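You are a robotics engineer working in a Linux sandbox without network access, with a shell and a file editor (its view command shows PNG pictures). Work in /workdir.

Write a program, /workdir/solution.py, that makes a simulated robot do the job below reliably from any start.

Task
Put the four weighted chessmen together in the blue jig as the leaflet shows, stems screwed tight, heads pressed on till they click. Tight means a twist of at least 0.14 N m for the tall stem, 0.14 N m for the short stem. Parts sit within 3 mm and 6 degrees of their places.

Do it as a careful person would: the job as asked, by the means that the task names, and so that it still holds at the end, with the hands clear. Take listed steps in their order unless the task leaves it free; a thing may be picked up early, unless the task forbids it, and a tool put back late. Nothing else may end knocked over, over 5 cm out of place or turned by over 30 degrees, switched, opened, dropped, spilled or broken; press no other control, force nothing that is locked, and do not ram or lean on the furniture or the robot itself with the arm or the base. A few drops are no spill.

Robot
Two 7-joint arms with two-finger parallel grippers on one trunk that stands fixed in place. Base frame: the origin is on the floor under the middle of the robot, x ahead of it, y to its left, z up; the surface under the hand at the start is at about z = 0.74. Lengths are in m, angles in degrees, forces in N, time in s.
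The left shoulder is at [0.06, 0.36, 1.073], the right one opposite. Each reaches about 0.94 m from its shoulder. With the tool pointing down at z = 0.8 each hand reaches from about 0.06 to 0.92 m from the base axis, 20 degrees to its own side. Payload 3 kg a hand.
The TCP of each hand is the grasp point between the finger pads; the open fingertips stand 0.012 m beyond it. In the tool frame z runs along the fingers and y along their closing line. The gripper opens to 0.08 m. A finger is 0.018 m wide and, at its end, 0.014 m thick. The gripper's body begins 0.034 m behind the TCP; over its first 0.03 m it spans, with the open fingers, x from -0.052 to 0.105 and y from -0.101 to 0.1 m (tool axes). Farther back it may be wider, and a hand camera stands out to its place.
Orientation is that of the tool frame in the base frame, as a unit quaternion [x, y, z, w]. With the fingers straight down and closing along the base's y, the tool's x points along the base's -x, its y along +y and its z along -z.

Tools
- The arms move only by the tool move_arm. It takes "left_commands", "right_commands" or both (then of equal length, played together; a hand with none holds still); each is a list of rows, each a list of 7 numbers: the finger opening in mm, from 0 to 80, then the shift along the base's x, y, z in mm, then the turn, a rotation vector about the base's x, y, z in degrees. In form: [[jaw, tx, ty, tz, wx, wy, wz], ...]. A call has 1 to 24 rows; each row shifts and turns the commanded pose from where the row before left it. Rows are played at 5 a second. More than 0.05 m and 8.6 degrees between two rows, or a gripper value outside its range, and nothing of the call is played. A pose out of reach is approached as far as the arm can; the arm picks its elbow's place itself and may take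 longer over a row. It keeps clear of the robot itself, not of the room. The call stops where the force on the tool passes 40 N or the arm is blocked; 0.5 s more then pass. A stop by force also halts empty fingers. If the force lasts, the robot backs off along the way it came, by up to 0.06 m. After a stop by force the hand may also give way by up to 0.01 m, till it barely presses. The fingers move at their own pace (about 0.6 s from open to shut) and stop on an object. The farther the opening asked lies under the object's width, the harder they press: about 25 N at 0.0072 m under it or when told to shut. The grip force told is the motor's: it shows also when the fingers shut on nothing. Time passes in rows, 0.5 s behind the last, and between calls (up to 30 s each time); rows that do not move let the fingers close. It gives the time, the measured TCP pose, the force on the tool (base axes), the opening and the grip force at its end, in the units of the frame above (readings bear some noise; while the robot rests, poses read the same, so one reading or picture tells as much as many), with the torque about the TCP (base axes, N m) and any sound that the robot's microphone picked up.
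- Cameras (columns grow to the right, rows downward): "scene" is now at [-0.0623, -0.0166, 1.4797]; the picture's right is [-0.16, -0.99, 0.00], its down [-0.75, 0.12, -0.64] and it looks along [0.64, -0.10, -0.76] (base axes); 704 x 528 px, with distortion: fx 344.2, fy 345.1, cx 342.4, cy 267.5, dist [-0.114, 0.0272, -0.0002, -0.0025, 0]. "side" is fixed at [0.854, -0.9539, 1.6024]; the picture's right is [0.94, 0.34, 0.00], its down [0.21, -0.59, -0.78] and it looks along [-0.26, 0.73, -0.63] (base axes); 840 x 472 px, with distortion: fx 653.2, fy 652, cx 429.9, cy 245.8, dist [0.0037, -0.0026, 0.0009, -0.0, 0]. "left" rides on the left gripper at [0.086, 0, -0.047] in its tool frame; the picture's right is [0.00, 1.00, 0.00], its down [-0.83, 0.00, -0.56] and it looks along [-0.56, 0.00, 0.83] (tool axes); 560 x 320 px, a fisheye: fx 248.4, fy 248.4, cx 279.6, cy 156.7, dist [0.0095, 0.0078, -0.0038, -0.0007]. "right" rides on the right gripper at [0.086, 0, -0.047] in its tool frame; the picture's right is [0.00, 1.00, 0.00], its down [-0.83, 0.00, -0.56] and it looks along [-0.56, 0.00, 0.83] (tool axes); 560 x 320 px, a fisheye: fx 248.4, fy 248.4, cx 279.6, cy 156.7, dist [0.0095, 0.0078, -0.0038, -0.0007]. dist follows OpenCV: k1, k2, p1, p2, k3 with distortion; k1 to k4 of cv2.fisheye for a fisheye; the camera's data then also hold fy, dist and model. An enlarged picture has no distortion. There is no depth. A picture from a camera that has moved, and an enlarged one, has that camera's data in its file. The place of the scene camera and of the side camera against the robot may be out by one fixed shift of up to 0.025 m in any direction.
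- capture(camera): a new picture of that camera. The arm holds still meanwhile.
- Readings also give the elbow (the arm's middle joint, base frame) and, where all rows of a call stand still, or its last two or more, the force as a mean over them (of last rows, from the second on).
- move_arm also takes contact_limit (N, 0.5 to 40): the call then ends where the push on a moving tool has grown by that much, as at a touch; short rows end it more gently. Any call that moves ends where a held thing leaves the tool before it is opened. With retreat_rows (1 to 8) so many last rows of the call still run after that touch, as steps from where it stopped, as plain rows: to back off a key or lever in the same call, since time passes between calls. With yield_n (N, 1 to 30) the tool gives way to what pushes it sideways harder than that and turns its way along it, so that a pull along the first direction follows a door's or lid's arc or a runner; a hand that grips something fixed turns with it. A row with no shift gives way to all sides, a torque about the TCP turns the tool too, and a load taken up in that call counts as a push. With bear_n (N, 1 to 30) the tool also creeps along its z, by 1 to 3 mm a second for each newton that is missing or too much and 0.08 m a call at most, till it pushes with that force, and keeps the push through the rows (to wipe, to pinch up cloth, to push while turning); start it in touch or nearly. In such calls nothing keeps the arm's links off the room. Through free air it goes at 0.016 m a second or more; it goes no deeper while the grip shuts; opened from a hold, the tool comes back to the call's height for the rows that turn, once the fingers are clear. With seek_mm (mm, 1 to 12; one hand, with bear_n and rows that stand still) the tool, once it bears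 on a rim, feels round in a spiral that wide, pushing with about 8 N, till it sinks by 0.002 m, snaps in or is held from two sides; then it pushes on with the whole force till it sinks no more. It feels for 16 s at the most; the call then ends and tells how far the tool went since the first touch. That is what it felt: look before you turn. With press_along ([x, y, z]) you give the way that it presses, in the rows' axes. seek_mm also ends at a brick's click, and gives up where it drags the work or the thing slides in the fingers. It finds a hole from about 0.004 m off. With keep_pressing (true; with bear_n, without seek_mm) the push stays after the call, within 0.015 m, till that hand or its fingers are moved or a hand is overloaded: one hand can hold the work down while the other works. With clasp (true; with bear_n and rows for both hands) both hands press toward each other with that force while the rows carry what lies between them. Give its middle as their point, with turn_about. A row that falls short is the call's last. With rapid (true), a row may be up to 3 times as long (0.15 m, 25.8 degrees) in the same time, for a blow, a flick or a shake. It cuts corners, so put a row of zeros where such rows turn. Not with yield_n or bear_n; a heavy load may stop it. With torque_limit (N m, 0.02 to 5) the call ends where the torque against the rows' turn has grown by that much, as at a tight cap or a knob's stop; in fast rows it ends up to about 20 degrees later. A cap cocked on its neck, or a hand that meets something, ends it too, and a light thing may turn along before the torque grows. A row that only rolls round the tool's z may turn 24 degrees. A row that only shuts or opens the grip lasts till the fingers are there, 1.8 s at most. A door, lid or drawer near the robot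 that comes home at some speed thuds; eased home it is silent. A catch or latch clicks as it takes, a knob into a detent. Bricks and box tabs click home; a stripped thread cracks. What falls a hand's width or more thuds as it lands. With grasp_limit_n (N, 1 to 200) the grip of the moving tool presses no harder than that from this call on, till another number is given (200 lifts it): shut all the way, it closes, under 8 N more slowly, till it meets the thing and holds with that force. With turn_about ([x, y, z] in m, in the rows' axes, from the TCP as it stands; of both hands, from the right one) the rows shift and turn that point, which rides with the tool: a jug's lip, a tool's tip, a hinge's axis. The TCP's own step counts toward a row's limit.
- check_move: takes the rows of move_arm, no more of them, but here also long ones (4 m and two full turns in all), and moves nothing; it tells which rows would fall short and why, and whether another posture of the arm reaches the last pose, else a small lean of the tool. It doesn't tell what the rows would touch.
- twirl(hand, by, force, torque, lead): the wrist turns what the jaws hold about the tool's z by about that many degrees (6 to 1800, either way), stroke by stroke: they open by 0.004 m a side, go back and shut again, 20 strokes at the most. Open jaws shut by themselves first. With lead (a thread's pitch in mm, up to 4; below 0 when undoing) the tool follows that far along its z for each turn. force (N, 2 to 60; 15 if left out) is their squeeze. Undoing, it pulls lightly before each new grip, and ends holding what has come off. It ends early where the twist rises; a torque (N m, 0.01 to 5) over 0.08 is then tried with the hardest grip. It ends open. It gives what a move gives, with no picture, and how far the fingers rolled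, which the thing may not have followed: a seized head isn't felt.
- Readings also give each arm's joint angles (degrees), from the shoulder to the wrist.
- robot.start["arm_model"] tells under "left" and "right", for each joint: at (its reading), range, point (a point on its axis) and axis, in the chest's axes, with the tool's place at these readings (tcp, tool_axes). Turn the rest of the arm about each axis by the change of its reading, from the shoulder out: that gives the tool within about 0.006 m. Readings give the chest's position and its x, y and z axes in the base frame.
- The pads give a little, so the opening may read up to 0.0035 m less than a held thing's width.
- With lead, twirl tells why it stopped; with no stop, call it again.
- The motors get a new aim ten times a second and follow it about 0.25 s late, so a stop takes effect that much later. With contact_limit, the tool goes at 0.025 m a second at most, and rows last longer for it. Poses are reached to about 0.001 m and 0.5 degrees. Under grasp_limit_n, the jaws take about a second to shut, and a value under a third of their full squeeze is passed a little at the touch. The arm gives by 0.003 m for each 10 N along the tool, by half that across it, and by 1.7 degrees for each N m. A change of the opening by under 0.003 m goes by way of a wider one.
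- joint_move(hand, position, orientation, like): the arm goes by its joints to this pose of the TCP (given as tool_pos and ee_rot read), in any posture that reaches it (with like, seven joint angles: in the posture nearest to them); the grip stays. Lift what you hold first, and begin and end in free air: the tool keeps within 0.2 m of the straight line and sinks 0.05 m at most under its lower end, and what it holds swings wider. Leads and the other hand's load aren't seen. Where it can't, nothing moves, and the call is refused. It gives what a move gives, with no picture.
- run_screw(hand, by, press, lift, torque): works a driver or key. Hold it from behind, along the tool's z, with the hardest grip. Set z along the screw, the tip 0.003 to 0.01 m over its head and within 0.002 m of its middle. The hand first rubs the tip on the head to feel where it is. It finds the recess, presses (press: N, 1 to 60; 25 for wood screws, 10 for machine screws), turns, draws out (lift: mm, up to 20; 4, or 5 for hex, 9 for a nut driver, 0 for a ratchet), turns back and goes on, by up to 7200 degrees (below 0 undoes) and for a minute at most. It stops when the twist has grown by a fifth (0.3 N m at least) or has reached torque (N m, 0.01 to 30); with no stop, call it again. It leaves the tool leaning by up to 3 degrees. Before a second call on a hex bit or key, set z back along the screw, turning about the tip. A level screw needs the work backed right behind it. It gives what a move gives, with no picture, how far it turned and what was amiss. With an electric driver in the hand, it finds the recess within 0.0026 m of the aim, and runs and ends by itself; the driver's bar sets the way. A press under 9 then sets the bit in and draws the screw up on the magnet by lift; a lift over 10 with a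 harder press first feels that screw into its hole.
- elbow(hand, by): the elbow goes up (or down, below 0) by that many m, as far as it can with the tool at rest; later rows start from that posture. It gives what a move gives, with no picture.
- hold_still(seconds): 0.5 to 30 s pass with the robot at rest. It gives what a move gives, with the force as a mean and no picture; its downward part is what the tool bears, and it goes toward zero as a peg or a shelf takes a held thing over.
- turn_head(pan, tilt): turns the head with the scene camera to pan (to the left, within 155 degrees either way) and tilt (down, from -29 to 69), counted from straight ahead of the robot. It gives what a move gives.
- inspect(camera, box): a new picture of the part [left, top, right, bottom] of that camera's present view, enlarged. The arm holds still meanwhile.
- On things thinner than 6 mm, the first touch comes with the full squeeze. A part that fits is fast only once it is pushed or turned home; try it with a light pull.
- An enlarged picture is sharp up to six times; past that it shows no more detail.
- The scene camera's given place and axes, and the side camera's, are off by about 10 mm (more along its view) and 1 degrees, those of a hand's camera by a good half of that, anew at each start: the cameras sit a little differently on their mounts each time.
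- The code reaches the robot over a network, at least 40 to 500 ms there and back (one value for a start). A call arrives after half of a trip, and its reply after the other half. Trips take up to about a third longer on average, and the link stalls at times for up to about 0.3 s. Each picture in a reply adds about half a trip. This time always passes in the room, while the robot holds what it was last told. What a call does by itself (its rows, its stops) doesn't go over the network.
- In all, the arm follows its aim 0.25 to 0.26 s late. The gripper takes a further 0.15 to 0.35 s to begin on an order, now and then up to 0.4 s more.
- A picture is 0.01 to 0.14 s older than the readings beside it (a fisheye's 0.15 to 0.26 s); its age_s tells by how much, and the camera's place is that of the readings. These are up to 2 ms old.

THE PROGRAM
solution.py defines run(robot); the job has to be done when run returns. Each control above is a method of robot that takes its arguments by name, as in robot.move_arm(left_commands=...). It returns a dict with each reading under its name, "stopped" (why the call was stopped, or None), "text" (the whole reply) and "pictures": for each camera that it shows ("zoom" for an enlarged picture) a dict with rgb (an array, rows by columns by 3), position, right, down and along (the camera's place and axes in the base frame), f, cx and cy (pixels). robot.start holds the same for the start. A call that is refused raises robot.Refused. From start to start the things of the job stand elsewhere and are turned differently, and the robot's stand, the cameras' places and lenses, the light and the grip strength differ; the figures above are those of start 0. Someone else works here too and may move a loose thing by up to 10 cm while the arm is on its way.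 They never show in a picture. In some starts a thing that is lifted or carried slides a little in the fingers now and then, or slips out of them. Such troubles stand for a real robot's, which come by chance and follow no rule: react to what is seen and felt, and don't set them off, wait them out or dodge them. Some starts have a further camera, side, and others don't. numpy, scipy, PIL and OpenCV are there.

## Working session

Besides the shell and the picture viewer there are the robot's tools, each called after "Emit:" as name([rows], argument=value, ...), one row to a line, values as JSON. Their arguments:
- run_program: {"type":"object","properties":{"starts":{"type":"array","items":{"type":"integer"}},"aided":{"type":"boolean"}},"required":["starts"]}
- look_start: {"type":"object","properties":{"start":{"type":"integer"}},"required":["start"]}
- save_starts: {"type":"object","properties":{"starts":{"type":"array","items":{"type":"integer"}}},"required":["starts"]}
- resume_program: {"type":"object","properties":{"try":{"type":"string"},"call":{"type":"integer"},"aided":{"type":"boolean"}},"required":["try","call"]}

Start 0 reads:
time_s: 0.0
left_tool_pos: [0.5503, 0.2257, 0.9863]
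left_ee_rot: [0.0, 1.0, 0.0, 0.0]
left_wrist_force: [-0.3, -0.1, -0.1]
left_wrist_torque: [-0.01, -0.02, -0.05]
left_opening: 0.08
left_grip_force: 0.0
left_joint angles: [10.7, -0.4, 4.7, 132.5, 0.0, 47.9, 15.3]
left_elbow: [0.139, 0.3367, 1.3901]
right_tool_pos: [0.488, -0.1741, 1.0317]
right_ee_rot: [0.0, 1.0, 0.0, 0.0]
right_wrist_force: [0.0, -0.3, 0.6]
right_wrist_torque: [0.04, 0.02, 0.0]
right_opening: 0.0798
right_grip_force: 0.1
right_joint angles: [17.1, -11.2, 6.3, 137.4, 1.5, 53.8, 22.3]
right_elbow: [0.0772, -0.345, 1.3985]
chest position: [-0.0, 0.0, 1.073]
chest axes: [[1.0, 0.0004, 0.0], [-0.0004, 1.0, 0.0], [0.0, 0.0, 1.0]]
head pan, tilt: [-9.2, 49.8]
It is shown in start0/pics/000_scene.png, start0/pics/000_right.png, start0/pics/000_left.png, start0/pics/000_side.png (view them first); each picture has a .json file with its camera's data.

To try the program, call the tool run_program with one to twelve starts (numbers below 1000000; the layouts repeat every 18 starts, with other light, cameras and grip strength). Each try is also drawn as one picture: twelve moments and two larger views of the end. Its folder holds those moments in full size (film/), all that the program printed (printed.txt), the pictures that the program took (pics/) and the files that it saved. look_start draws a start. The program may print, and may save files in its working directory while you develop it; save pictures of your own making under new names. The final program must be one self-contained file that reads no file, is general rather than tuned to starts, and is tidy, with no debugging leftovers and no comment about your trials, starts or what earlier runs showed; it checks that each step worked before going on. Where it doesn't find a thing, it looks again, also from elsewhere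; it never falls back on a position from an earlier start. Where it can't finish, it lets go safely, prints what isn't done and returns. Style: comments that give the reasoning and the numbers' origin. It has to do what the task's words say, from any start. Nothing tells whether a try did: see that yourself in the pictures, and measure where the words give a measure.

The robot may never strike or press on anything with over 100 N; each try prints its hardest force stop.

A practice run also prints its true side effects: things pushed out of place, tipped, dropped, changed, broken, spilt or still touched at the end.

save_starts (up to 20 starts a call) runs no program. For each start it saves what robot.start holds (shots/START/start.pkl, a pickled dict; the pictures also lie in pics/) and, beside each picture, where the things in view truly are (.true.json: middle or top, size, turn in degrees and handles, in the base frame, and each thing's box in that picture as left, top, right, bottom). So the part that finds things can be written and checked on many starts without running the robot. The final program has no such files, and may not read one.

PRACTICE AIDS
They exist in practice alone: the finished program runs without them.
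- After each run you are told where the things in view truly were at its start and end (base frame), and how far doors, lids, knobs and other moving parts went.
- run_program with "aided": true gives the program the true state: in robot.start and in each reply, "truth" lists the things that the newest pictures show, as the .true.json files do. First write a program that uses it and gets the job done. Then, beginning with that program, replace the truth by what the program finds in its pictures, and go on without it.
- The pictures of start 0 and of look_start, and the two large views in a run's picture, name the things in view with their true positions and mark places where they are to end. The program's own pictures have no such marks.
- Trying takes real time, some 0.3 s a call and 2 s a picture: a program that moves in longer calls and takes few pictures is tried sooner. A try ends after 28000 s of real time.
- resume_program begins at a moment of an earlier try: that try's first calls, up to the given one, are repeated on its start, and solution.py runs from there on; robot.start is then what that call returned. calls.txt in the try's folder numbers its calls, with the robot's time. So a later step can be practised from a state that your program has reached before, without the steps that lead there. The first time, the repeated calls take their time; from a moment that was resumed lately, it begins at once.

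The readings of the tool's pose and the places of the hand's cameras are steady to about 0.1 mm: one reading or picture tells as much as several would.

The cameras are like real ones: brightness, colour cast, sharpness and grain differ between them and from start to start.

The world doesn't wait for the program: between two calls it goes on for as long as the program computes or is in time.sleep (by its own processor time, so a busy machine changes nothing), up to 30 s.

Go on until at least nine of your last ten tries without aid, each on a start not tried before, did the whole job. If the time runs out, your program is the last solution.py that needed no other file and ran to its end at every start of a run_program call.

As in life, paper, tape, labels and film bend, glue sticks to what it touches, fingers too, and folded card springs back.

```bash
cd /workdir; ls -laR . | head -60; cat start0/pics/*.json; nproc; free -g; python3 --version; python3 -c "import cv2, numpy, scipy; print(cv2.__version__, numpy.__version__, scipy.__version__)"
```

```text
.:
total 16
drwxr-xr-x  4 agent agent 4096 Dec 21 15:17 .
drwxr-xr-x 22 root  root  4096 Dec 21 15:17 ..
drwxr-xr-x  2 agent agent 4096 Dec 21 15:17 pics
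drwxr-xr-x  3 agent agent 4096 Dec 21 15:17 start0

./pics:
total 8
drwxr-xr-x 2 agent agent 4096 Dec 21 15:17 .
drwxr-xr-x 4 agent agent 4096 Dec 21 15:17 ..

./start0:
total 12
drwxr-xr-x 3 agent agent 4096 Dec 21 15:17 .
drwxr-xr-x 4 agent agent 4096 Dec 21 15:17 ..
drwxr-xr-x 2 agent agent 4096 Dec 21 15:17 pics

./start0/pics:
total 1512
drwxr-xr-x 2 agent agent   4096 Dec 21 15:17 .
drwxr-xr-x 3 agent agent   4096 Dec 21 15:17 ..
-rw-r--r-- 1 agent agent    268 Jan  1  1970 000_left.json
-rw-r--r-- 1 agent agent 265807 Jan  1  1970 000_left.png
-rw-r--r-- 1 agent agent    273 Jan  1  1970 000_right.json
-rw-r--r-- 1 agent agent 245680 Jan  1  1970 000_right.png
-rw-r--r-- 1 agent agent    280 Jan  1  1970 000_scene.json
-rw-r--r-- 1 agent agent 450728 Jan  1  1970 000_scene.png
-rw-r--r-- 1 agent agent    273 Jan  1  1970 000_side.json
-rw-r--r-- 1 agent agent 553809 Jan  1  1970 000_side.png
{"position": [0.4649, 0.226, 1.0344], "right": [-0.0011, 1.0, 0.0], "down": [0.8274, 0.0009, 0.5616], "along": [0.5616, 0.0006, -0.8274], "f": 248.4, "cx": 279.6, "cy": 156.7, "fy": 248.4, "dist": [0.0095, 0.0078, -0.0038, -0.0007], "model": "fisheye", "age_s": 0.182}{"position": [0.4026, -0.1737, 1.0797], "right": [-0.0008, 1.0, 0.0002], "down": [0.8273, 0.0005, 0.5619], "along": [0.5619, 0.0006, -0.8273], "f": 248.4, "cx": 279.6, "cy": 156.7, "fy": 248.4, "dist": [0.0095, 0.0078, -0.0038, -0.0007], "model": "fisheye", "age_s": 0.197}{"position": [-0.0623, -0.0166, 1.4797], "right": [-0.1602, -0.9871, 0.0], "down": [-0.7544, 0.1224, -0.6449], "along": [0.6366, -0.1033, -0.7643], "f": 344.2, "cx": 342.4, "cy": 267.5, "fy": 345.1, "dist": [-0.114, 0.0272, -0.0002, -0.0025, 0], "model": "radial", "age_s": 0.023}{"position": [0.854, -0.9539, 1.6024], "right": [0.9412, 0.3379, 0.0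], "down": [0.2131, -0.5935, -0.7761], "along": [-0.2623, 0.7304, -0.6306], "f": 653.2, "cx": 429.9, "cy": 245.8, "fy": 652.0, "dist": [0.0037, -0.0026, 0.0009, -0.0, 0], "model": "radial", "age_s": 0.031}2
               total        used        free      shared  buff/cache   available
Mem:               3           0           3           0           0           3
Swap:              0           0           0
Python 3.13.15
4.12.0 2.3.5 1.16.1
```

View /workdir/start0/pics/000_scene.png

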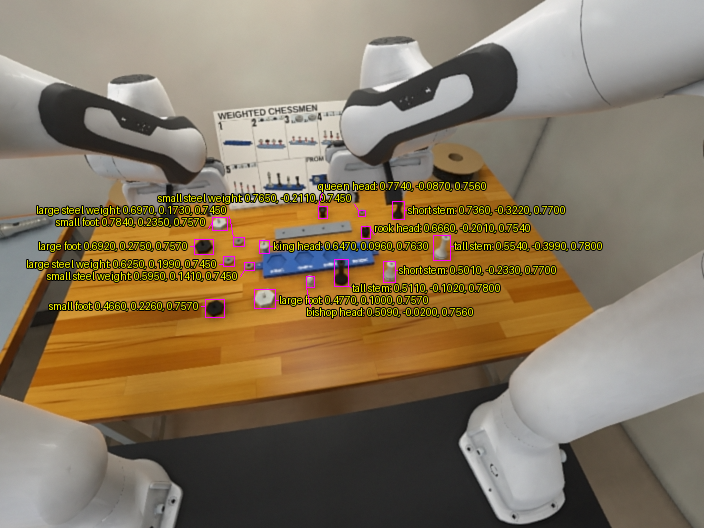

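View /workdir/start0/pics/000_side.png

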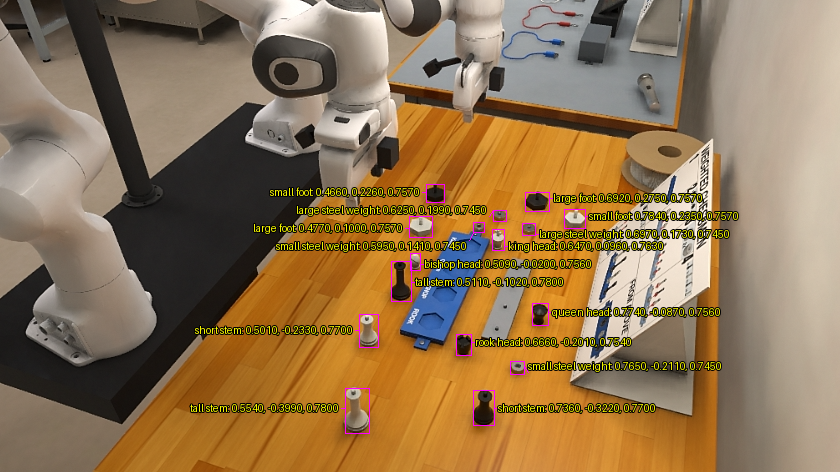

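View /workdir/start0/pics/000_left.png

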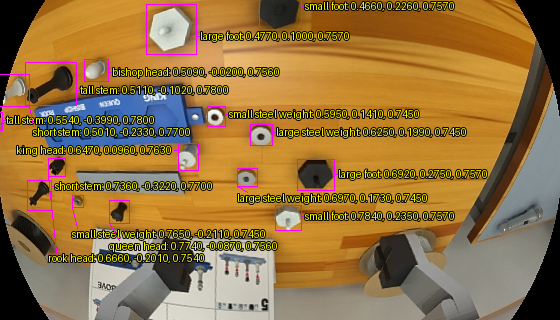

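View /workdir/start0/pics/000_right.png

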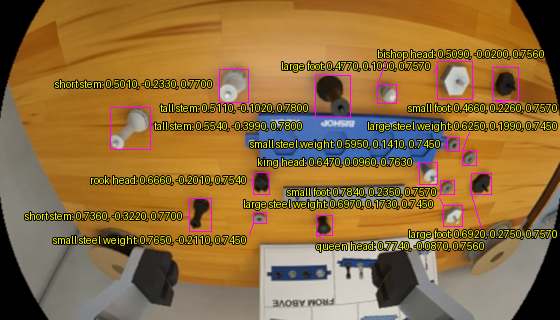

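Emit:
save_starts(starts=[0,1,2,3,4,5,6,7,8,9,10,11,12,13,14,15,16,17])

```text
shots/0: start.pkl, pics/000_scene.true.json, pics/000_right.true.json, pics/000_left.true.json, pics/000_side.true.json
shots/1: start.pkl, pics/000_scene.true.json, pics/000_right.true.json, pics/000_left.true.json, pics/000_side.true.json
shots/2: start.pkl, pics/000_scene.true.json, pics/000_right.true.json, pics/000_left.true.json, pics/000_side.true.json
shots/3: start.pkl, pics/000_scene.true.json, pics/000_right.true.json, pics/000_left.true.json, pics/000_side.true.json
shots/4: start.pkl, pics/000_scene.true.json, pics/000_right.true.json, pics/000_left.true.json, pics/000_side.true.json
shots/5: start.pkl, pics/000_scene.true.json, pics/000_right.true.json, pics/000_left.true.json, pics/000_side.true.json
shots/6: start.pkl, pics/000_scene.true.json, pics/000_right.true.json, pics/000_left.true.json, pics/000_side.true.json
shots/7: start.pkl, pics/000_scene.true.json, pics/000_right.true.json, pics/000_left.true.json, pics/000_side.true.json
shots/8: start.pkl, pics/000_scene.true.json, pics/000_right.true.json, pics/000_left.true.json, pics/000_side.true.json
shots/9: start.pkl, pics/000_scene.true.json, pics/000_right.true.json, pics/000_left.true.json, pics/000_side.true.json
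shots/10: start.pkl, pics/000_scene.true.json, pics/000_right.true.json, pics/000_left.true.json, pics/000_side.true.json
shots/11: start.pkl, pics/000_scene.true.json, pics/000_right.true.json, pics/000_left.true.json, pics/000_side.true.json
shots/12: start.pkl, pics/000_scene.true.json, pics/000_right.true.json, pics/000_left.true.json, pics/000_side.true.json
shots/13: start.pkl, pics/000_scene.true.json, pics/000_right.true.json, pics/000_left.true.json, pics/000_side.true.json
shots/14: start.pkl, pics/000_scene.true.json, pics/000_right.true.json, pics/000_left.true.json, pics/000_side.true.json
shots/15: start.pkl, pics/000_scene.true.json, pics/000_right.true.json, pics/000_left.true.json, pics/000_side.true.json
shots/16: start.pkl, pics/000_scene.true.json, pics/000_right.true.json, pics/000_left.true.json, pics/000_side.true.json
shots/17: start.pkl, pics/000_scene.true.json, pics/000_right.true.json, pics/000_left.true.json, pics/000_side.true.json
```

```bash
cd /workdir; cat > solution.py <<'EOF'
import numpy as np, pickle
def run(robot):
    print({k:v for k,v in robot.start.items() if k not in ('pictures',)})
    r = robot.move_arm(left_commands=[[80,-20,25,20,0,0,0]]*8, right_commands=[[80,-20,-28,15,0,0,0]]*8)
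    print(r['text'])
    r = robot.turn_head(pan=0, tilt=42)
    print(r['text'])
    r = robot.capture(camera='scene')
    print(r['text'])
    for box in ([250,120,450,280],[250,120,360,210],[340,120,450,210],[250,190,360,280],[340,190,450,280]):
        r = robot.inspect(camera='scene', box=box)
        print(r['text'])
EOF
```

```text
(no output)
```

Emit:
run_program(starts=[0], aided=true)

```text
start 0: the program ran to its end; ended at 6 s after 8 calls; force stops 0; side effects: none; picture: runs/002_start0/film.png
truly, at the start (base frame, m): large foot middle [0.477, 0.1, 0.757], turned 38.0 degrees; large steel weight middle [0.625, 0.199, 0.745], turned -172.0 degrees; large foot middle [0.692, 0.275, 0.757], turned 27.0 degrees; large steel weight middle [0.697, 0.173, 0.745], turned 80.0 degrees; small foot middle [0.784, 0.235, 0.757], turned -167.0 degrees; small steel weight middle [0.595, 0.141, 0.745], turned -55.0 degrees; small foot middle [0.466, 0.226, 0.757], turned -72.0 degrees; small steel weight middle [0.765, -0.211, 0.745], turned 21.0 degrees; tall stem middle [0.554, -0.399, 0.78], turned -5.0 degrees; king head middle [0.647, 0.096, 0.763], turned 158.0 degrees; tall stem middle [0.511, -0.102, 0.78], turned -32.0 degrees; queen head middle [0.774, -0.087, 0.756], turned 155.0 degrees; short stem middle [0.501, -0.233, 0.77], turned -164.0 degrees; bishop head middle [0.509, -0.02, 0.756], turned -118.0 degrees; short stem middle [0.736, -0.322, 0.77], turned 158.0 degrees; rook head middle [0.666, -0.201, 0.754], turned -84.0 degrees
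truly, at the end (base frame, m): large foot middle [0.477, 0.1, 0.757], turned 38.0 degrees; large steel weight middle [0.625, 0.199, 0.745], turned -172.0 degrees; large foot middle [0.692, 0.275, 0.757], turned 27.0 degrees; large steel weight middle [0.697, 0.173, 0.745], turned 80.0 degrees; small foot middle [0.784, 0.235, 0.757], turned -167.0 degrees; small steel weight middle [0.595, 0.141, 0.745], turned -55.0 degrees; small foot middle [0.466, 0.226, 0.757], turned -72.0 degrees; small steel weight middle [0.765, -0.211, 0.745], turned 21.0 degrees; tall stem middle [0.554, -0.399, 0.78], turned -5.0 degrees; king head middle [0.647, 0.096, 0.763], turned 158.0 degrees; tall stem middle [0.511, -0.102, 0.78], turned -32.0 degrees; queen head middle [0.774, -0.087, 0.756], turned 155.0 degrees; short stem middle [0.501, -0.233, 0.77], turned -164.0 degrees; bishop head middle [0.509, -0.02, 0.756], turned -118.0 degrees; short stem middle [0.736, -0.322, 0.77], turned 158.0 degrees; rook head middle [0.666, -0.201, 0.754], turned -84.0 degrees
 164.0], [-99.0, 99.0], [-164.0, 164.0], [6.0, 174.0], [-164.0, 164.0], [-33.0, 179.0], [-209.0, 119.0]], 'point': [[0.06, -0.36, 0.0], [0.06, -0.36, 0.0], [0.0011, -0.3781, 0.3099], [0.0754, -0.3459, 0.3259], [0.4064, -0.2077, 0.1659], [0.4064, -0.2077, 0.1659], [0.4878, -0.1743, 0.0589]], 'axis': [[0.0, 0.0, 1.0], [-0.2933, 0.956, 0.0], [-0.1864, -0.0572, 0.9808], [-0.3938, 0.919, -0.0213], [0.7469, 0.3064, -0.5902], [-0.3794, 0.9252, 0.0002], [0.0001, 0.0002, -1.0]], 'slides': [False, False, False, False, False, False, False], 'tcp': [0.4878, -0.1743, -0.0411], 'tool_axes': [[-1.0, -0.0002, -0.0001], [-0.0002, 1.0, 0.0002], [0.0001, 0.0002, -1.0]]}}}
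time_s: 3.0
left_tool_pos: [0.3898, 0.4263, 1.1475]
left_ee_rot: [-0.001, 1.0, 0.0, 0.0]
left_wrist_force: [-0.3, -0.7, -0.5]
left_wrist_torque: [-0.02, -0.04, 0.03]
left_opening: 0.08
left_grip_force: 0.1
left_joint angles: [-0.2, -41.4, -8.8, 144.6, -6.0, 76.5, -5.4]
left_elbow: [-0.0878, 0.3725, 1.3658]
right_tool_pos: [0.3271, -0.3997, 1.1527]
right_ee_rot: [0.0, 1.0, 0.0, 0.0]
right_wrist_force: [0.0, 0.7, 0.1]
right_wrist_torque: [0.03, -0.07, 0.01]
right_opening: 0.0798
right_grip_force: 0.1
right_joint angles: [5.3, -55.3, -9.7, 151.1, -8.0, 83.8, 0.6]
right_elbow: [-0.1513, -0.3956, 1.3192]
left joints allow a turn about the tool's z of: [260.0, -190.0]
right joints allow a turn about the tool's z of: [190.0, -260.0]
chest position: [-0.0001, 0.0, 1.073]
chest axes: [[1.0, 0.0, 0.0001], [0.0, 1.0, 0.0], [-0.0001, 0.0, 1.0]]
head pan, tilt: [-9.2, 49.8]
time_s: 4.3
left_tool_pos: [0.3899, 0.4263, 1.1474]
left_ee_rot: [0.0, 1.0, 0.0, 0.0]
left_wrist_force: [-0.1, 0.1, 0.4]
left_wrist_torque: [0.0, 0.02, 0.0]
left_opening: 0.08
left_grip_force: 0.2
left_joint angles: [-0.2, -41.4, -8.8, 144.6, -6.0, 76.5, -5.4]
left_elbow: [-0.0878, 0.3725, 1.3658]
right_tool_pos: [0.3272, -0.3997, 1.1527]
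right_ee_rot: [0.0, 1.0, 0.0, 0.0]
right_wrist_force: [-0.8, 0.0, -0.1]
right_wrist_torque: [-0.01, -0.01, 0.0]
right_opening: 0.0798
right_grip_force: 0.1
right_joint angles: [5.3, -55.3, -9.7, 151.1, -8.0, 83.8, 0.6]
right_elbow: [-0.1513, -0.3956, 1.3192]
chest position: [-0.0, 0.0, 1.073]
chest axes: [[1.0, 0.0, 0.0], [0.0, 1.0, 0.0], [0.0, 0.0, 1.0]]
head pan, tilt: [-0.1, 41.9]
taken
3.19 times; it has an f, cx and cy of its own
5.61 times; it has an f, cx and cy of its own
5.55 times; it has an f, cx and cy of its own
5.78 times; it has an f, cx and cy of its own
5.74 times; it has an f, cx and cy of its own
```

```bash
cd /workdir; ls -R runs/002_start0 | head -60; cat runs/002_start0/calls.txt; head -c 9000 runs/002_start0/printed.txt; echo; cat shots/0/pics/000_side.true.json
```

```text
runs/002_start0:
calls.txt
film
film.png
pics
printed.txt
solution.py

runs/002_start0/film:
00_0s.png
01_0s.png
02_0s.png
03_4s.png
04_4s.png
05_4s.png
06_4s.png
07_4s.png
08_4s.png
09_6s.png
10_6s.png
11_6s.png

runs/002_start0/pics:
000_left.json
000_left.png
000_right.json
000_right.png
000_scene.json
000_scene.png
000_side.json
000_side.png
003_scene.json
003_scene.png
004_zoom.json
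004_zoom.png
005_zoom.json
005_zoom.png
006_zoom.json
006_zoom.png
007_zoom.json
007_zoom.png
008_zoom.json
008_zoom.png
1 3.0 s move_arm
2 4.3 s turn_head
3 4.4 s capture
4 4.6 s inspect
5 4.9 s inspect
6 5.1 s inspect
7 5.3 s inspect
8 5.6 s inspect
{'stopped': None, 'text': 'time_s: 0.0\nleft_tool_pos: [0.5503, 0.2257, 0.9863]\nleft_ee_rot: [0.0, 1.0, 0.0, 0.0]\nleft_wrist_force: [-0.3, -0.1, -0.1]\nleft_wrist_torque: [-0.01, -0.02, -0.05]\nleft_opening: 0.08\nleft_grip_force: 0.0\nleft_joint angles: [10.7, -0.4, 4.7, 132.5, 0.0, 47.9, 15.3]\nleft_elbow: [0.139, 0.3367, 1.3901]\nright_tool_pos: [0.488, -0.1741, 1.0317]\nright_ee_rot: [0.0, 1.0, 0.0, 0.0]\nright_wrist_force: [0.0, -0.3, 0.6]\nright_wrist_torque: [0.04, 0.02, 0.0]\nright_opening: 0.0798\nright_grip_force: 0.1\nright_joint angles: [17.1, -11.2, 6.3, 137.4, 1.5, 53.8, 22.3]\nright_elbow: [0.0772, -0.345, 1.3985]\nchest position: [-0.0, 0.0, 1.073]\nchest axes: [[1.0, 0.0004, 0.0], [-0.0004, 1.0, 0.0], [0.0, 0.0, 1.0]]\nhead pan, tilt: [-9.2, 49.8]', 'time_s': 0.0, 'left_tool_pos': [0.5503, 0.2257, 0.9863], 'left_ee_rot': [0.0, 1.0, 0.0, 0.0], 'left_wrist_force': [-0.3, -0.1, -0.1], 'left_wrist_torque': [-0.01, -0.02, -0.05], 'left_opening': 0.08, 'left_grip_force': 0.0, 'left_joint angles': [10.7, -0.4, 4.7, 132.5, 0.0, 47.9, 15.3], 'left_elbow': [0.139, 0.3367, 1.3901], 'right_tool_pos': [0.488, -0.1741, 1.0317], 'right_ee_rot': [0.0, 1.0, 0.0, 0.0], 'right_wrist_force': [0.0, -0.3, 0.6], 'right_wrist_torque': [0.04, 0.02, 0.0], 'right_opening': 0.0798, 'right_grip_force': 0.1, 'right_joint angles': [17.1, -11.2, 6.3, 137.4, 1.5, 53.8, 22.3], 'right_elbow': [0.0772, -0.345, 1.3985], 'chest position': [-0.0, 0.0, 1.073], 'chest axes': [[1.0, 0.0004, 0.0], [-0.0004, 1.0, 0.0], [0.0, 0.0, 1.0]], 'head pan,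 tilt': [-9.2, 49.8], 'truth': [{'name': 'large foot', 'centre': [0.477, 0.1, 0.757], 'size': [0.053, 0.046, 0.034], 'yaw': 38.0, 'tilt': 0, 'foot_top_z': [0.74, 0.774]}, {'name': 'large steel weight', 'centre': [0.625, 0.199, 0.745], 'size': [0.028, 0.028, 0.01], 'yaw': -172.0, 'tilt': 0, 'foot_top_z': [0.74, 0.75]}, {'name': 'large foot', 'centre': [0.692, 0.275, 0.757], 'size': [0.053, 0.046, 0.034], 'yaw': 27.0, 'tilt': 0, 'foot_top_z': [0.74, 0.774]}, {'name': 'large steel weight', 'centre': [0.697, 0.173, 0.745], 'size': [0.028, 0.028, 0.01], 'yaw': 80.0, 'tilt': 0, 'foot_top_z': [0.74, 0.75]}, {'name': 'small foot', 'centre': [0.784, 0.235, 0.757], 'size': [0.046, 0.04, 0.034], 'yaw': -167.0, 'tilt': 0, 'foot_top_z': [0.74, 0.774]}, {'name': 'small steel weight', 'centre': [0.595, 0.141, 0.745], 'size': [0.023, 0.023, 0.01], 'yaw': -55.0, 'tilt': 0, 'foot_top_z': [0.74, 0.75]}, {'name': 'small foot', 'centre': [0.466, 0.226, 0.757], 'size': [0.046, 0.04, 0.034], 'yaw': -72.0, 'tilt': 0, 'foot_top_z': [0.74, 0.774]}, {'name': 'small steel weight', 'centre': [0.765, -0.211, 0.745], 'size': [0.023, 0.023, 0.01], 'yaw': 21.0, 'tilt': 0, 'foot_top_z': [0.74, 0.75]}, {'name': 'tall stem', 'centre': [0.554, -0.399, 0.78], 'size': [0.038, 0.038, 0.081], 'yaw': -5.0, 'tilt': 0, 'foot_top_z': [0.74, 0.821]}, {'name': 'king head', 'centre': [0.647, 0.096, 0.763], 'size': [0.026, 0.025, 0.046], 'yaw': 158.0, 'tilt': 0, 'foot_top_z': [0.74, 0.786]}, {'name': 'tall stem', 'centre': [0.511, -0.102, 0.78], 'size': [0.038, 0.038, 0.081], 'yaw': -32.0, 'tilt': 0, 'foot_top_z': [0.74, 0.821]}, {'name': 'queen head', 'centre': [0.774, -0.087, 0.756], 'size': [0.028, 0.027, 0.033], 'yaw': 155.0, 'tilt': 0, 'foot_top_z': [0.74, 0.773]}, {'name': 'short stem', 'centre': [0.501, -0.233,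 0.77], 'size': [0.033, 0.033, 0.061], 'yaw': -164.0, 'tilt': 0, 'foot_top_z': [0.74, 0.801]}, {'name': 'bishop head', 'centre': [0.509, -0.02, 0.756], 'size': [0.02, 0.02, 0.032], 'yaw': -118.0, 'tilt': 0, 'foot_top_z': [0.74, 0.772]}, {'name': 'short stem', 'centre': [0.736, -0.322, 0.77], 'size': [0.033, 0.033, 0.061], 'yaw': 158.0, 'tilt': 0, 'foot_top_z': [0.74, 0.801]}, {'name': 'rook head', 'centre': [0.666, -0.201, 0.754], 'size': [0.026, 0.025, 0.028], 'yaw': -84.0, 'tilt': 0, 'foot_top_z': [0.74, 0.768]}], 'arm_model': {'left': {'at': [10.66, -0.37, 4.69, 132.47, 0.03, 47.89, 15.35], 'range': [[-164.0, 164.0], [-99.0, 99.0], [-164.0, 164.0], [6.0, 174.0], [-164.0, 164.0], [-33.0, 179.0], [-209.0, 119.0]], 'point': [[0.06, 0.36, 0.0], [0.06, 0.36, 0.0], [0.058, 0.3604, 0.316], [0.1376, 0.3385, 0.3165], [0.4657, 0.2486, 0.1202], [0.4657, 0.2486, 0.1202], [0.5505, 0.2254, 0.0132]], 'axis': [[0.0, 0.0, -1.0], [0.1849, 0.9828, 0.0], [0.0063, -0.0012, -1.0], [0.2647, 0.9643, 0.0005], [-0.7155, 0.196, 0.6705], [0.2643, 0.9645, 0.0001], [0.0, -0.0001, 1.0]], 'slides': [False, False, False, False, False, False, False], 'tcp': [0.5505, 0.2254, -0.0868], 'tool_axes': [[-1.0, -0.0004, 0.0], [-0.0004, 1.0, 0.0001], [0.0, 0.0001, -1.0]]}, 'right': {'at': [17.05, -11.24, 6.26, 137.35, 1.52, 53.82, 22.28], 'range': [[-164.0, 164.0], [-99.0, 99.0], [-164.0, 164.0], [6.0, 174.0], [-164.0, 164.0], [-33.0, 179.0], [-209.0, 119.0]], 'point': [[0.06, -0.36, 0.0], [0.06, -0.36, 0.0], [0.0011, -0.3781, 0.3099], [0.0754, -0.3459, 0.3259], [0.4064, -0.2077, 0.1659], [0.4064, -0.2077, 0.1659], [0.4878, -0.1743, 0.0589]], 'axis': [[0.0, 0.0, 1.0], [-0.2933, 0.956, 0.0], [-0.1864, -0.0572, 0.9808], [-0.3938, 0.919, -0.0213], [0.7469, 0.3064, -0.5902], [-0.3794, 0.9252, 0.0002], [0.0001, 0.0002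, -1.0]], 'slides': [False, False, False, False, False, False, False], 'tcp': [0.4878, -0.1743, -0.0411], 'tool_axes': [[-1.0, -0.0002, -0.0001], [-0.0002, 1.0, 0.0002], [0.0001, 0.0002, -1.0]]}}}
time_s: 3.0
left_tool_pos: [0.3898, 0.4263, 1.1475]
left_ee_rot: [-0.001, 1.0, 0.0, 0.0]
left_wrist_force: [-0.3, -0.7, -0.5]
left_wrist_torque: [-0.02, -0.04, 0.03]
left_opening: 0.08
left_grip_force: 0.1
left_joint angles: [-0.2, -41.4, -8.8, 144.6, -6.0, 76.5, -5.4]
left_elbow: [-0.0878, 0.3725, 1.3658]
right_tool_pos: [0.3271, -0.3997, 1.1527]
right_ee_rot: [0.0, 1.0, 0.0, 0.0]
right_wrist_force: [0.0, 0.7, 0.1]
right_wrist_torque: [0.03, -0.07, 0.01]
right_opening: 0.0798
right_grip_force: 0.1
right_joint angles: [5.3, -55.3, -9.7, 151.1, -8.0, 83.8, 0.6]
right_elbow: [-0.1513, -0.3956, 1.3192]
left joints allow a turn about the tool's z of: [260.0, -190.0]
right joints allow a turn about the tool's z of: [190.0, -260.0]
chest position: [-0.0001, 0.0, 1.073]
chest axes: [[1.0, 0.0, 0.0001], [0.0, 1.0, 0.0], [-0.0001, 0.0, 1.0]]
head pan, tilt: [-9.2, 49.8]
time_s: 4.3
left_tool_pos: [0.3899, 0.4263, 1.1474]
left_ee_rot: [0.0, 1.0, 0.0, 0.0]
left_wrist_force: [-0.1, 0.1, 0.4]
left_wrist_torque: [0.0, 0.02, 0.0]
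left_opening: 0.08
left_grip_force: 0.2
left_joint angles: [-0.2, -41.4, -8.8, 144.6, -6.0, 76.5, -5.4]
left_elbow: [-0.0878, 0.3725, 1.3658]
right_tool_pos: [0.3272, -0.3997, 1.1527]
right_ee_rot: [0.0, 1.0, 0.0, 0.0]
right_wrist_force: [-0.8, 0.0, -0.1]
right_wrist_torque: [-0.01, -0.01, 0.0]
right_opening: 0.0798
right_grip_force: 0.1
right_joint angles: [5.3, -55.3, -9.7, 151.1, -8.0, 83.8, 0.6]
right_elbow: [-0.1513, -0.3956, 1.3192]
chest position: [-0.0, 0.0, 1.073]
chest axes: [[1.0, 0.0, 0.0], [0.0, 1.0, 0.0], [0.0, 0.0, 1.0]]
head pan, tilt: [-0.1, 41.9]
taken
3.19 times; it has an f, cx and cy of its own
5.61 times; it has an f, cx and cy of its own
5.55 times; it has an f, cx and cy of its own
5.78 times; it has an f, cx and cy of its own
5.74 times; it has an f, cx and cy of its own

{"time_s": 0.0, "things": [{"name": "large foot", "centre": [0.477, 0.1, 0.757], "size": [0.053, 0.046, 0.034], "yaw": 38.0, "tilt": 0, "foot_top_z": [0.74, 0.774], "box": [409, 216, 432, 237]}, {"name": "large steel weight", "centre": [0.625, 0.199, 0.745], "size": [0.028, 0.028, 0.01], "yaw": -172.0, "tilt": 0, "foot_top_z": [0.74, 0.75], "box": [493, 210, 506, 221]}, {"name": "large foot", "centre": [0.692, 0.275, 0.757], "size": [0.053, 0.046, 0.034], "yaw": 27.0, "tilt": 0, "foot_top_z": [0.74, 0.774], "box": [525, 192, 549, 211]}, {"name": "large steel weight", "centre": [0.697, 0.173, 0.745], "size": [0.028, 0.028, 0.01], "yaw": 80.0, "tilt": 0, "foot_top_z": [0.74, 0.75], "box": [522, 223, 535, 235]}, {"name": "small foot", "centre": [0.784, 0.235, 0.757], "size": [0.046, 0.04, 0.034], "yaw": -167.0, "tilt": 0, "foot_top_z": [0.74, 0.774], "box": [564, 209, 585, 228]}, {"name": "small steel weight", "centre": [0.595, 0.141, 0.745], "size": [0.023, 0.023, 0.01], "yaw": -55.0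, "tilt": 0, "foot_top_z": [0.74, 0.75], "box": [473, 222, 484, 232]}, {"name": "small foot", "centre": [0.466, 0.226, 0.757], "size": [0.046, 0.04, 0.034], "yaw": -72.0, "tilt": 0, "foot_top_z": [0.74, 0.774], "box": [426, 184, 444, 202]}, {"name": "small steel weight", "centre": [0.765, -0.211, 0.745], "size": [0.023, 0.023, 0.01], "yaw": 21.0, "tilt": 0, "foot_top_z": [0.74, 0.75], "box": [510, 361, 524, 374]}, {"name": "tall stem", "centre": [0.554, -0.399, 0.78], "size": [0.038, 0.038, 0.081], "yaw": -5.0, "tilt": 0, "foot_top_z": [0.74, 0.821], "box": [345, 388, 369, 433]}, {"name": "king head", "centre": [0.647, 0.096, 0.763], "size": [0.026, 0.025, 0.046], "yaw": 158.0, "tilt": 0, "foot_top_z": [0.74, 0.786], "box": [492, 229, 504, 250]}, {"name": "tall stem", "centre": [0.511, -0.102, 0.78], "size": [0.038, 0.038, 0.081], "yaw": -32.0, "tilt": 0, "foot_top_z": [0.74, 0.821], "box": [391, 261, 411, 301]}, {"name": "queen head", "centre": [0.774, -0.087, 0.756], "size": [0.028, 0.027, 0.033], "yaw": 155.0, "tilt": 0, "foot_top_z": [0.74, 0.773], "box": [532, 303, 548, 325]}, {"name": "short stem", "centre": [0.501, -0.233, 0.77], "size": [0.033, 0.033, 0.061], "yaw": -164.0, "tilt": 0, "foot_top_z": [0.74, 0.801], "box": [359, 314, 378, 347]}, {"name": "bishop head", "centre": [0.509, -0.02, 0.756], "size": [0.02, 0.02, 0.032], "yaw": -118.0, "tilt": 0, "foot_top_z": [0.74, 0.772], "box": [410, 253, 420, 270]}, {"name": "short stem", "centre": [0.736, -0.322, 0.77], "size": [0.033, 0.033, 0.061], "yaw": 158.0, "tilt": 0, "foot_top_z": [0.74, 0.801], "box": [473, 390, 494, 425]}, {"name": "rook head", "centre": [0.666, -0.201, 0.754], "size": [0.026, 0.025, 0.028], "yaw": -84.0, "tilt": 0, "foot_top_z": [0.74, 0.768], "box": [456, 334, 471, 355]}]}
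```

View /workdir/runs/002_start0/film.png

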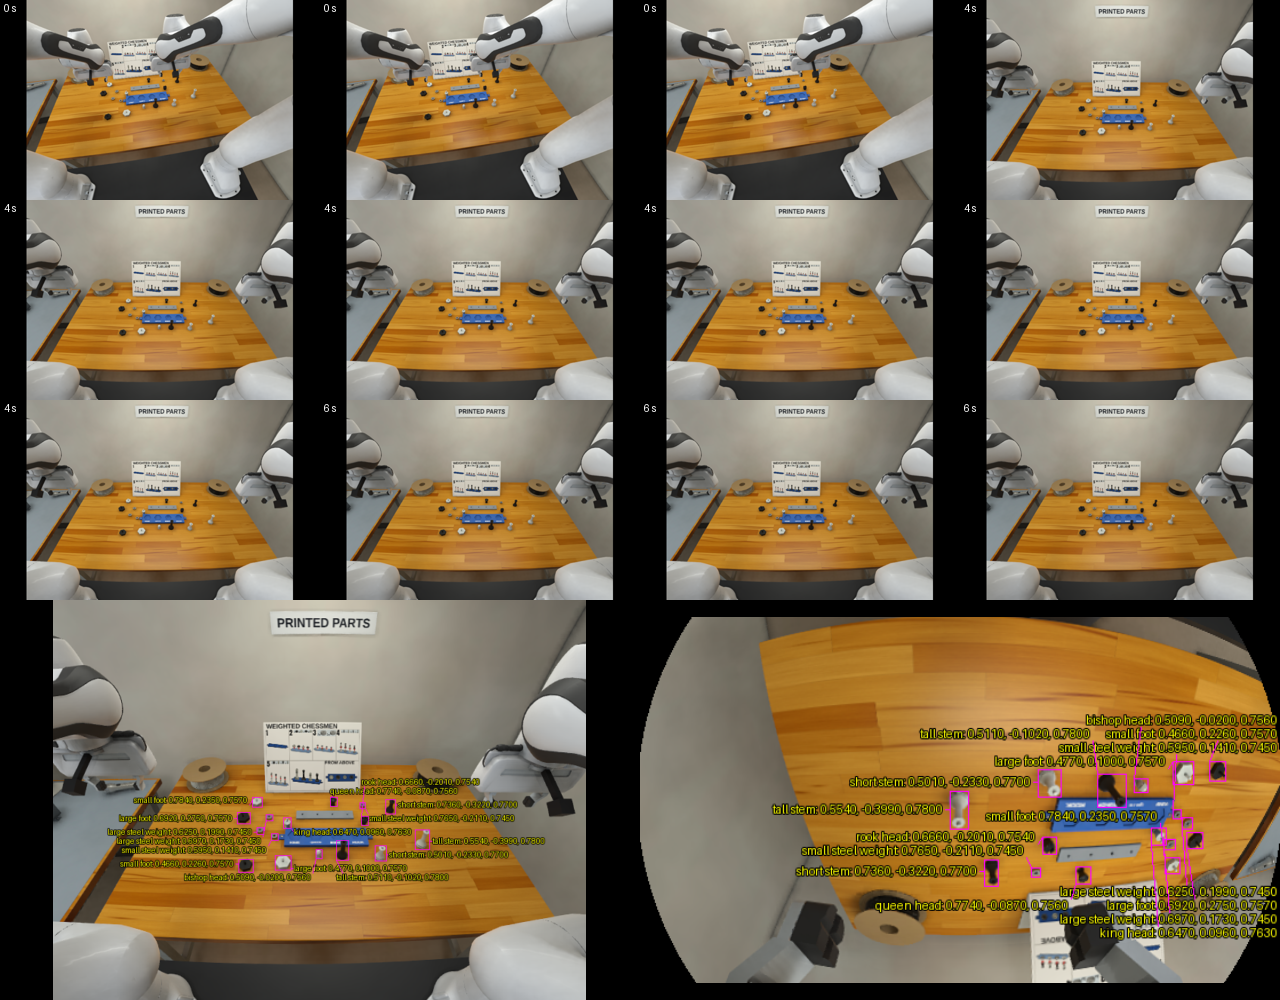

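View /workdir/runs/002_start0/pics/004_zoom.png

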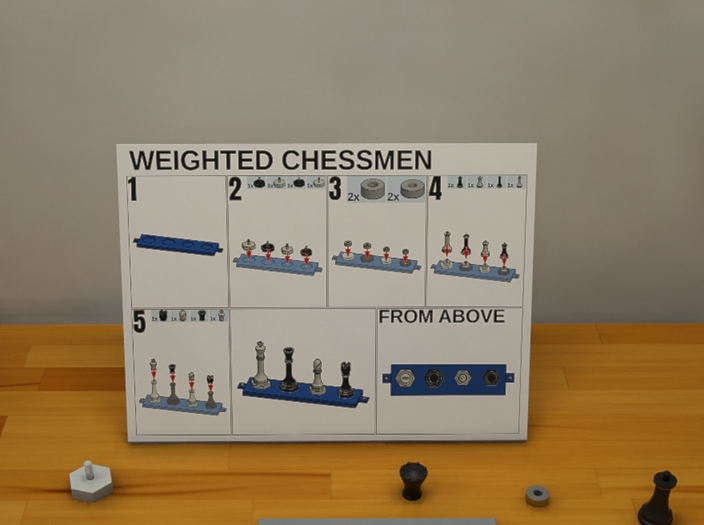

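View /workdir/runs/002_start0/pics/005_zoom.png

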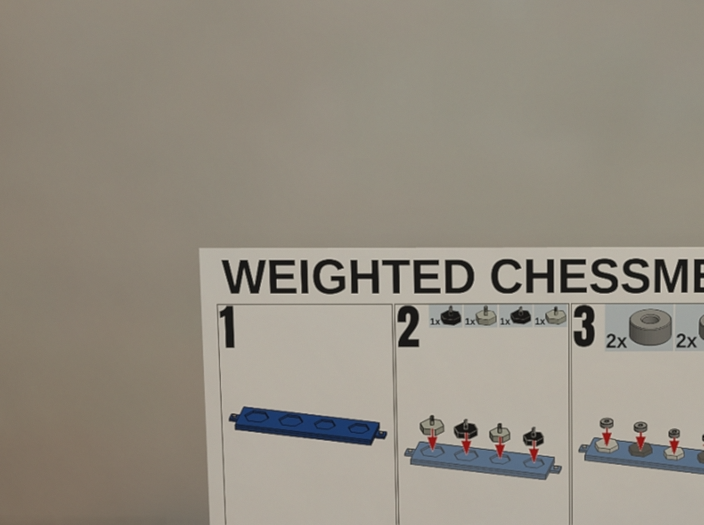

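```bash
cd /workdir; cat runs/002_start0/pics/003_scene.json; echo; cat runs/002_start0/pics/004_zoom.json; echo;  cat runs/002_start0/pics/005_zoom.json; python3 -c "
from PIL import Image
for i in range(4,9): print(Image.open(f'runs/002_start0/pics/00{i}_zoom.png').size)"
```

```text
{"position": [-0.0505, -0.0002, 1.4946], "right": [-0.0016, -1.0, 0.0], "down": [-0.6683, 0.0011, -0.7439], "along": [0.7439, -0.0012, -0.6683], "f": 344.2, "cx": 342.4, "cy": 267.5, "fy": 345.1, "dist": [-0.114, 0.0272, -0.0002, -0.0025, 0], "model": "radial", "age_s": 0.032}
{"position": [-0.0505, -0.0002, 1.4946], "right": [-0.0016, -1.0, 0.0], "down": [-0.6683, 0.0011, -0.7439], "along": [0.7439, -0.0012, -0.6683], "f": 1096.3, "cx": 325.0, "cy": 484.5, "age_s": 0.029}
{"position": [-0.0505, -0.0002, 1.4946], "right": [-0.0016, -1.0, 0.0], "down": [-0.6683, 0.0011, -0.7439], "along": [0.7439, -0.0012, -0.6683], "f": 1930.2, "cx": 566.7, "cy": 847.7, "age_s": 0.025}(704, 525)
(704, 525)
(704, 525)
(704, 525)
(704, 525)
```

```bash
cd /workdir; ls shots/0 shots/0/pics shots/1/pics; cat > tools_montage.py <<'EOF'
import pickle, numpy as np, cv2
ims=[]
for s in range(18):
    d=pickle.load(open(f'shots/{s}/start.pkl','rb'))
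    print(s, list(d['pictures']), d['left_tool_pos'], d['right_tool_pos'], d['head pan, tilt'], d['chest position'], d['chest axes'][0], d['pictures']['scene']['rgb'].shape, d['pictures']['scene']['f'], d['pictures']['left']['rgb'].shape, d['pictures']['left']['f'])
    im=d['pictures']['scene']['rgb'][:,:,::-1].copy()
    im=cv2.resize(im,(704,528))
    cv2.putText(im,str(s),(10,30),0,1,(0,0,255),2)
    ims.append(im)
print(d['pictures']['left'].keys())
for k in range(3):
    m=np.vstack([np.hstack(ims[k*6+j*3:k*6+j*3+3]) for j in range(2)])
    cv2.imwrite(f'pics/m{k}.png',m)
EOF
python3 tools_montage.py
```

```text
shots/0:
pics
start.pkl

shots/0/pics:
000_left.json
000_left.png
000_left.true.json
000_right.json
000_right.png
000_right.true.json
000_scene.json
000_scene.png
000_scene.true.json
000_side.json
000_side.png
000_side.true.json

shots/1/pics:
000_left.json
000_left.png
000_left.true.json
000_right.json
000_right.png
000_right.true.json
000_scene.json
000_scene.png
000_scene.true.json
000_side.json
000_side.png
000_side.true.json
0 ['scene', 'right', 'left', 'side'] [0.5503, 0.2257, 0.9863] [0.488, -0.1741, 1.0317] [-9.2, 49.8] [-0.0, 0.0, 1.073] [1.0, 0.0004, 0.0] (528, 704, 3) 344.2 (320, 560, 3) 248.4
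1 ['scene', 'right', 'left', 'side'] [0.594, 0.3006, 1.0379] [0.5992, -0.2935, 1.0339] [0.2, 45.1] [0.0001, 0.0, 1.0729] [1.0, 0.0004, 0.0] (528, 704, 3) 419.3 (320, 560, 3) 248.4
2 ['scene', 'right', 'left', 'side'] [0.6405, 0.2311, 1.0461] [0.62, -0.2531, 1.053] [-7.4, 46.6] [0.0002, -0.0, 1.073] [1.0, 0.0004, 0.0] (528, 704, 3) 420.0 (320, 560, 3) 248.4
3 ['scene', 'right', 'left', 'side'] [0.5015, 0.2458, 1.0179] [0.5342, -0.1868, 1.0465] [-3.1, 48.3] [0.0001, -0.0, 1.0729] [1.0, 0.0004, 0.0] (528, 704, 3) 408.0 (320, 560, 3) 248.4
4 ['scene', 'right', 'left', 'side'] [0.5999, 0.2281, 0.9862] [0.6086, -0.2547, 1.0185] [-6.4, 48.0] [-0.0001, -0.0, 1.073] [1.0, 0.0004, 0.0] (528, 704, 3) 336.4 (320, 560, 3) 248.4
5 ['scene', 'right', 'left', 'side'] [0.462, 0.2719, 1.045] [0.4931, -0.1445, 1.0301] [-6.9, 48.3] [-0.0, 0.0001, 1.0729] [1.0, 0.0, 0.0] (528, 704, 3) 348.3 (320, 560, 3) 248.4
6 ['scene', 'right', 'left', 'side'] [0.6008, 0.3394, 1.0777] [0.5076, -0.1867, 0.9886] [18.3, 48.7] [-0.0001, 0.0, 1.0729] [1.0, 0.0004, 0.0] (528, 704, 3) 319.1 (320, 560, 3) 248.4
7 ['scene', 'right', 'left', 'side'] [0.5839, 0.3276, 1.0232] [0.4821, -0.0544, 0.9909] [1.7, 48.2] [0.0003, -0.0001, 1.073] [1.0, 0.0004, 0.0] (528, 704, 3) 336.5 (320, 560, 3) 248.4
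8 ['scene', 'right', 'left', 'side'] [0.6401, 0.0192, 1.0575] [0.4363, -0.3472, 1.0495] [-11.6, 48.7] [-0.0, 0.0001, 1.073] [1.0, 0.0004, 0.0] (528, 704, 3) 416.0 (320, 560, 3) 248.4
9 ['scene', 'right', 'left', 'side'] [0.515, 0.2745, 0.9791] [0.5778, -0.1521, 1.0684] [5.0, 48.3] [-0.0, 0.0001, 1.0731] [1.0, 0.0004, 0.0] (528, 704, 3) 346.0 (320, 560, 3) 248.4
10 ['scene', 'right', 'left', 'side'] [0.5202, 0.2686, 1.0533] [0.5103, -0.1348, 1.0222] [2.5, 49.4] [-0.0001, 0.0, 1.0732] [1.0, 0.0004, 0.0] (528, 704, 3) 344.7 (320, 560, 3) 248.4
11 ['scene', 'right', 'left', 'side'] [0.4612, 0.4693, 1.0053] [0.4071, -0.0524, 1.0496] [2.1, 45.7] [0.0001, 0.0, 1.0729] [1.0, 0.0, 0.0] (528, 704, 3) 412.9 (320, 560, 3) 248.4
12 ['scene', 'right', 'left', 'side'] [0.571, 0.3213, 1.0098] [0.4102, -0.5919, 1.0726] [3.8, 45.9] [-0.0001, 0.0002, 1.0731] [1.0, 0.0, 0.0] (528, 704, 3) 425.4 (320, 560, 3) 248.4
13 ['scene', 'right', 'left', 'side'] [0.6097, 0.2964, 1.0217] [0.6143, -0.1536, 1.0265] [0.1, 49.1] [0.0001, 0.0, 1.073] [1.0, 0.0, 0.0] (528, 704, 3) 322.3 (320, 560, 3) 248.4
14 ['scene', 'right', 'left', 'side'] [0.4386, 0.2777, 1.0569] [0.6363, -0.1955, 1.0061] [-4.9, 49.1] [0.0001, -0.0, 1.0729] [1.0, 0.0004, 0.0] (528, 704, 3) 342.5 (320, 560, 3) 248.4
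15 ['scene', 'right', 'left', 'side'] [0.6304, 0.2322, 1.0132] [0.4986, -0.1614, 1.0354] [-1.7, 50.3] [-0.0001, -0.0002, 1.0729] [1.0, 0.0, 0.0] (528, 704, 3) 361.0 (320, 560, 3) 248.4
16 ['scene', 'right', 'left', 'side'] [0.563, 0.2185, 1.016] [0.6511, -0.2459, 0.9863] [-8.6, 49.3] [0.0001, 0.0002, 1.073] [1.0, 0.0004, 0.0] (528, 704, 3) 333.6 (320, 560, 3) 248.4
17 ['scene', 'right', 'left', 'side'] [0.4851, 0.3103, 0.9787] [0.4791, -0.0758, 1.0472] [2.4, 48.2] [0.0001, -0.0002, 1.073] [1.0, 0.0004, 0.0] (528, 704, 3) 318.5 (320, 560, 3) 248.4
dict_keys(['position', 'right', 'down', 'along', 'f', 'cx', 'cy', 'fy', 'dist', 'model', 'age_s', 'rgb'])
```

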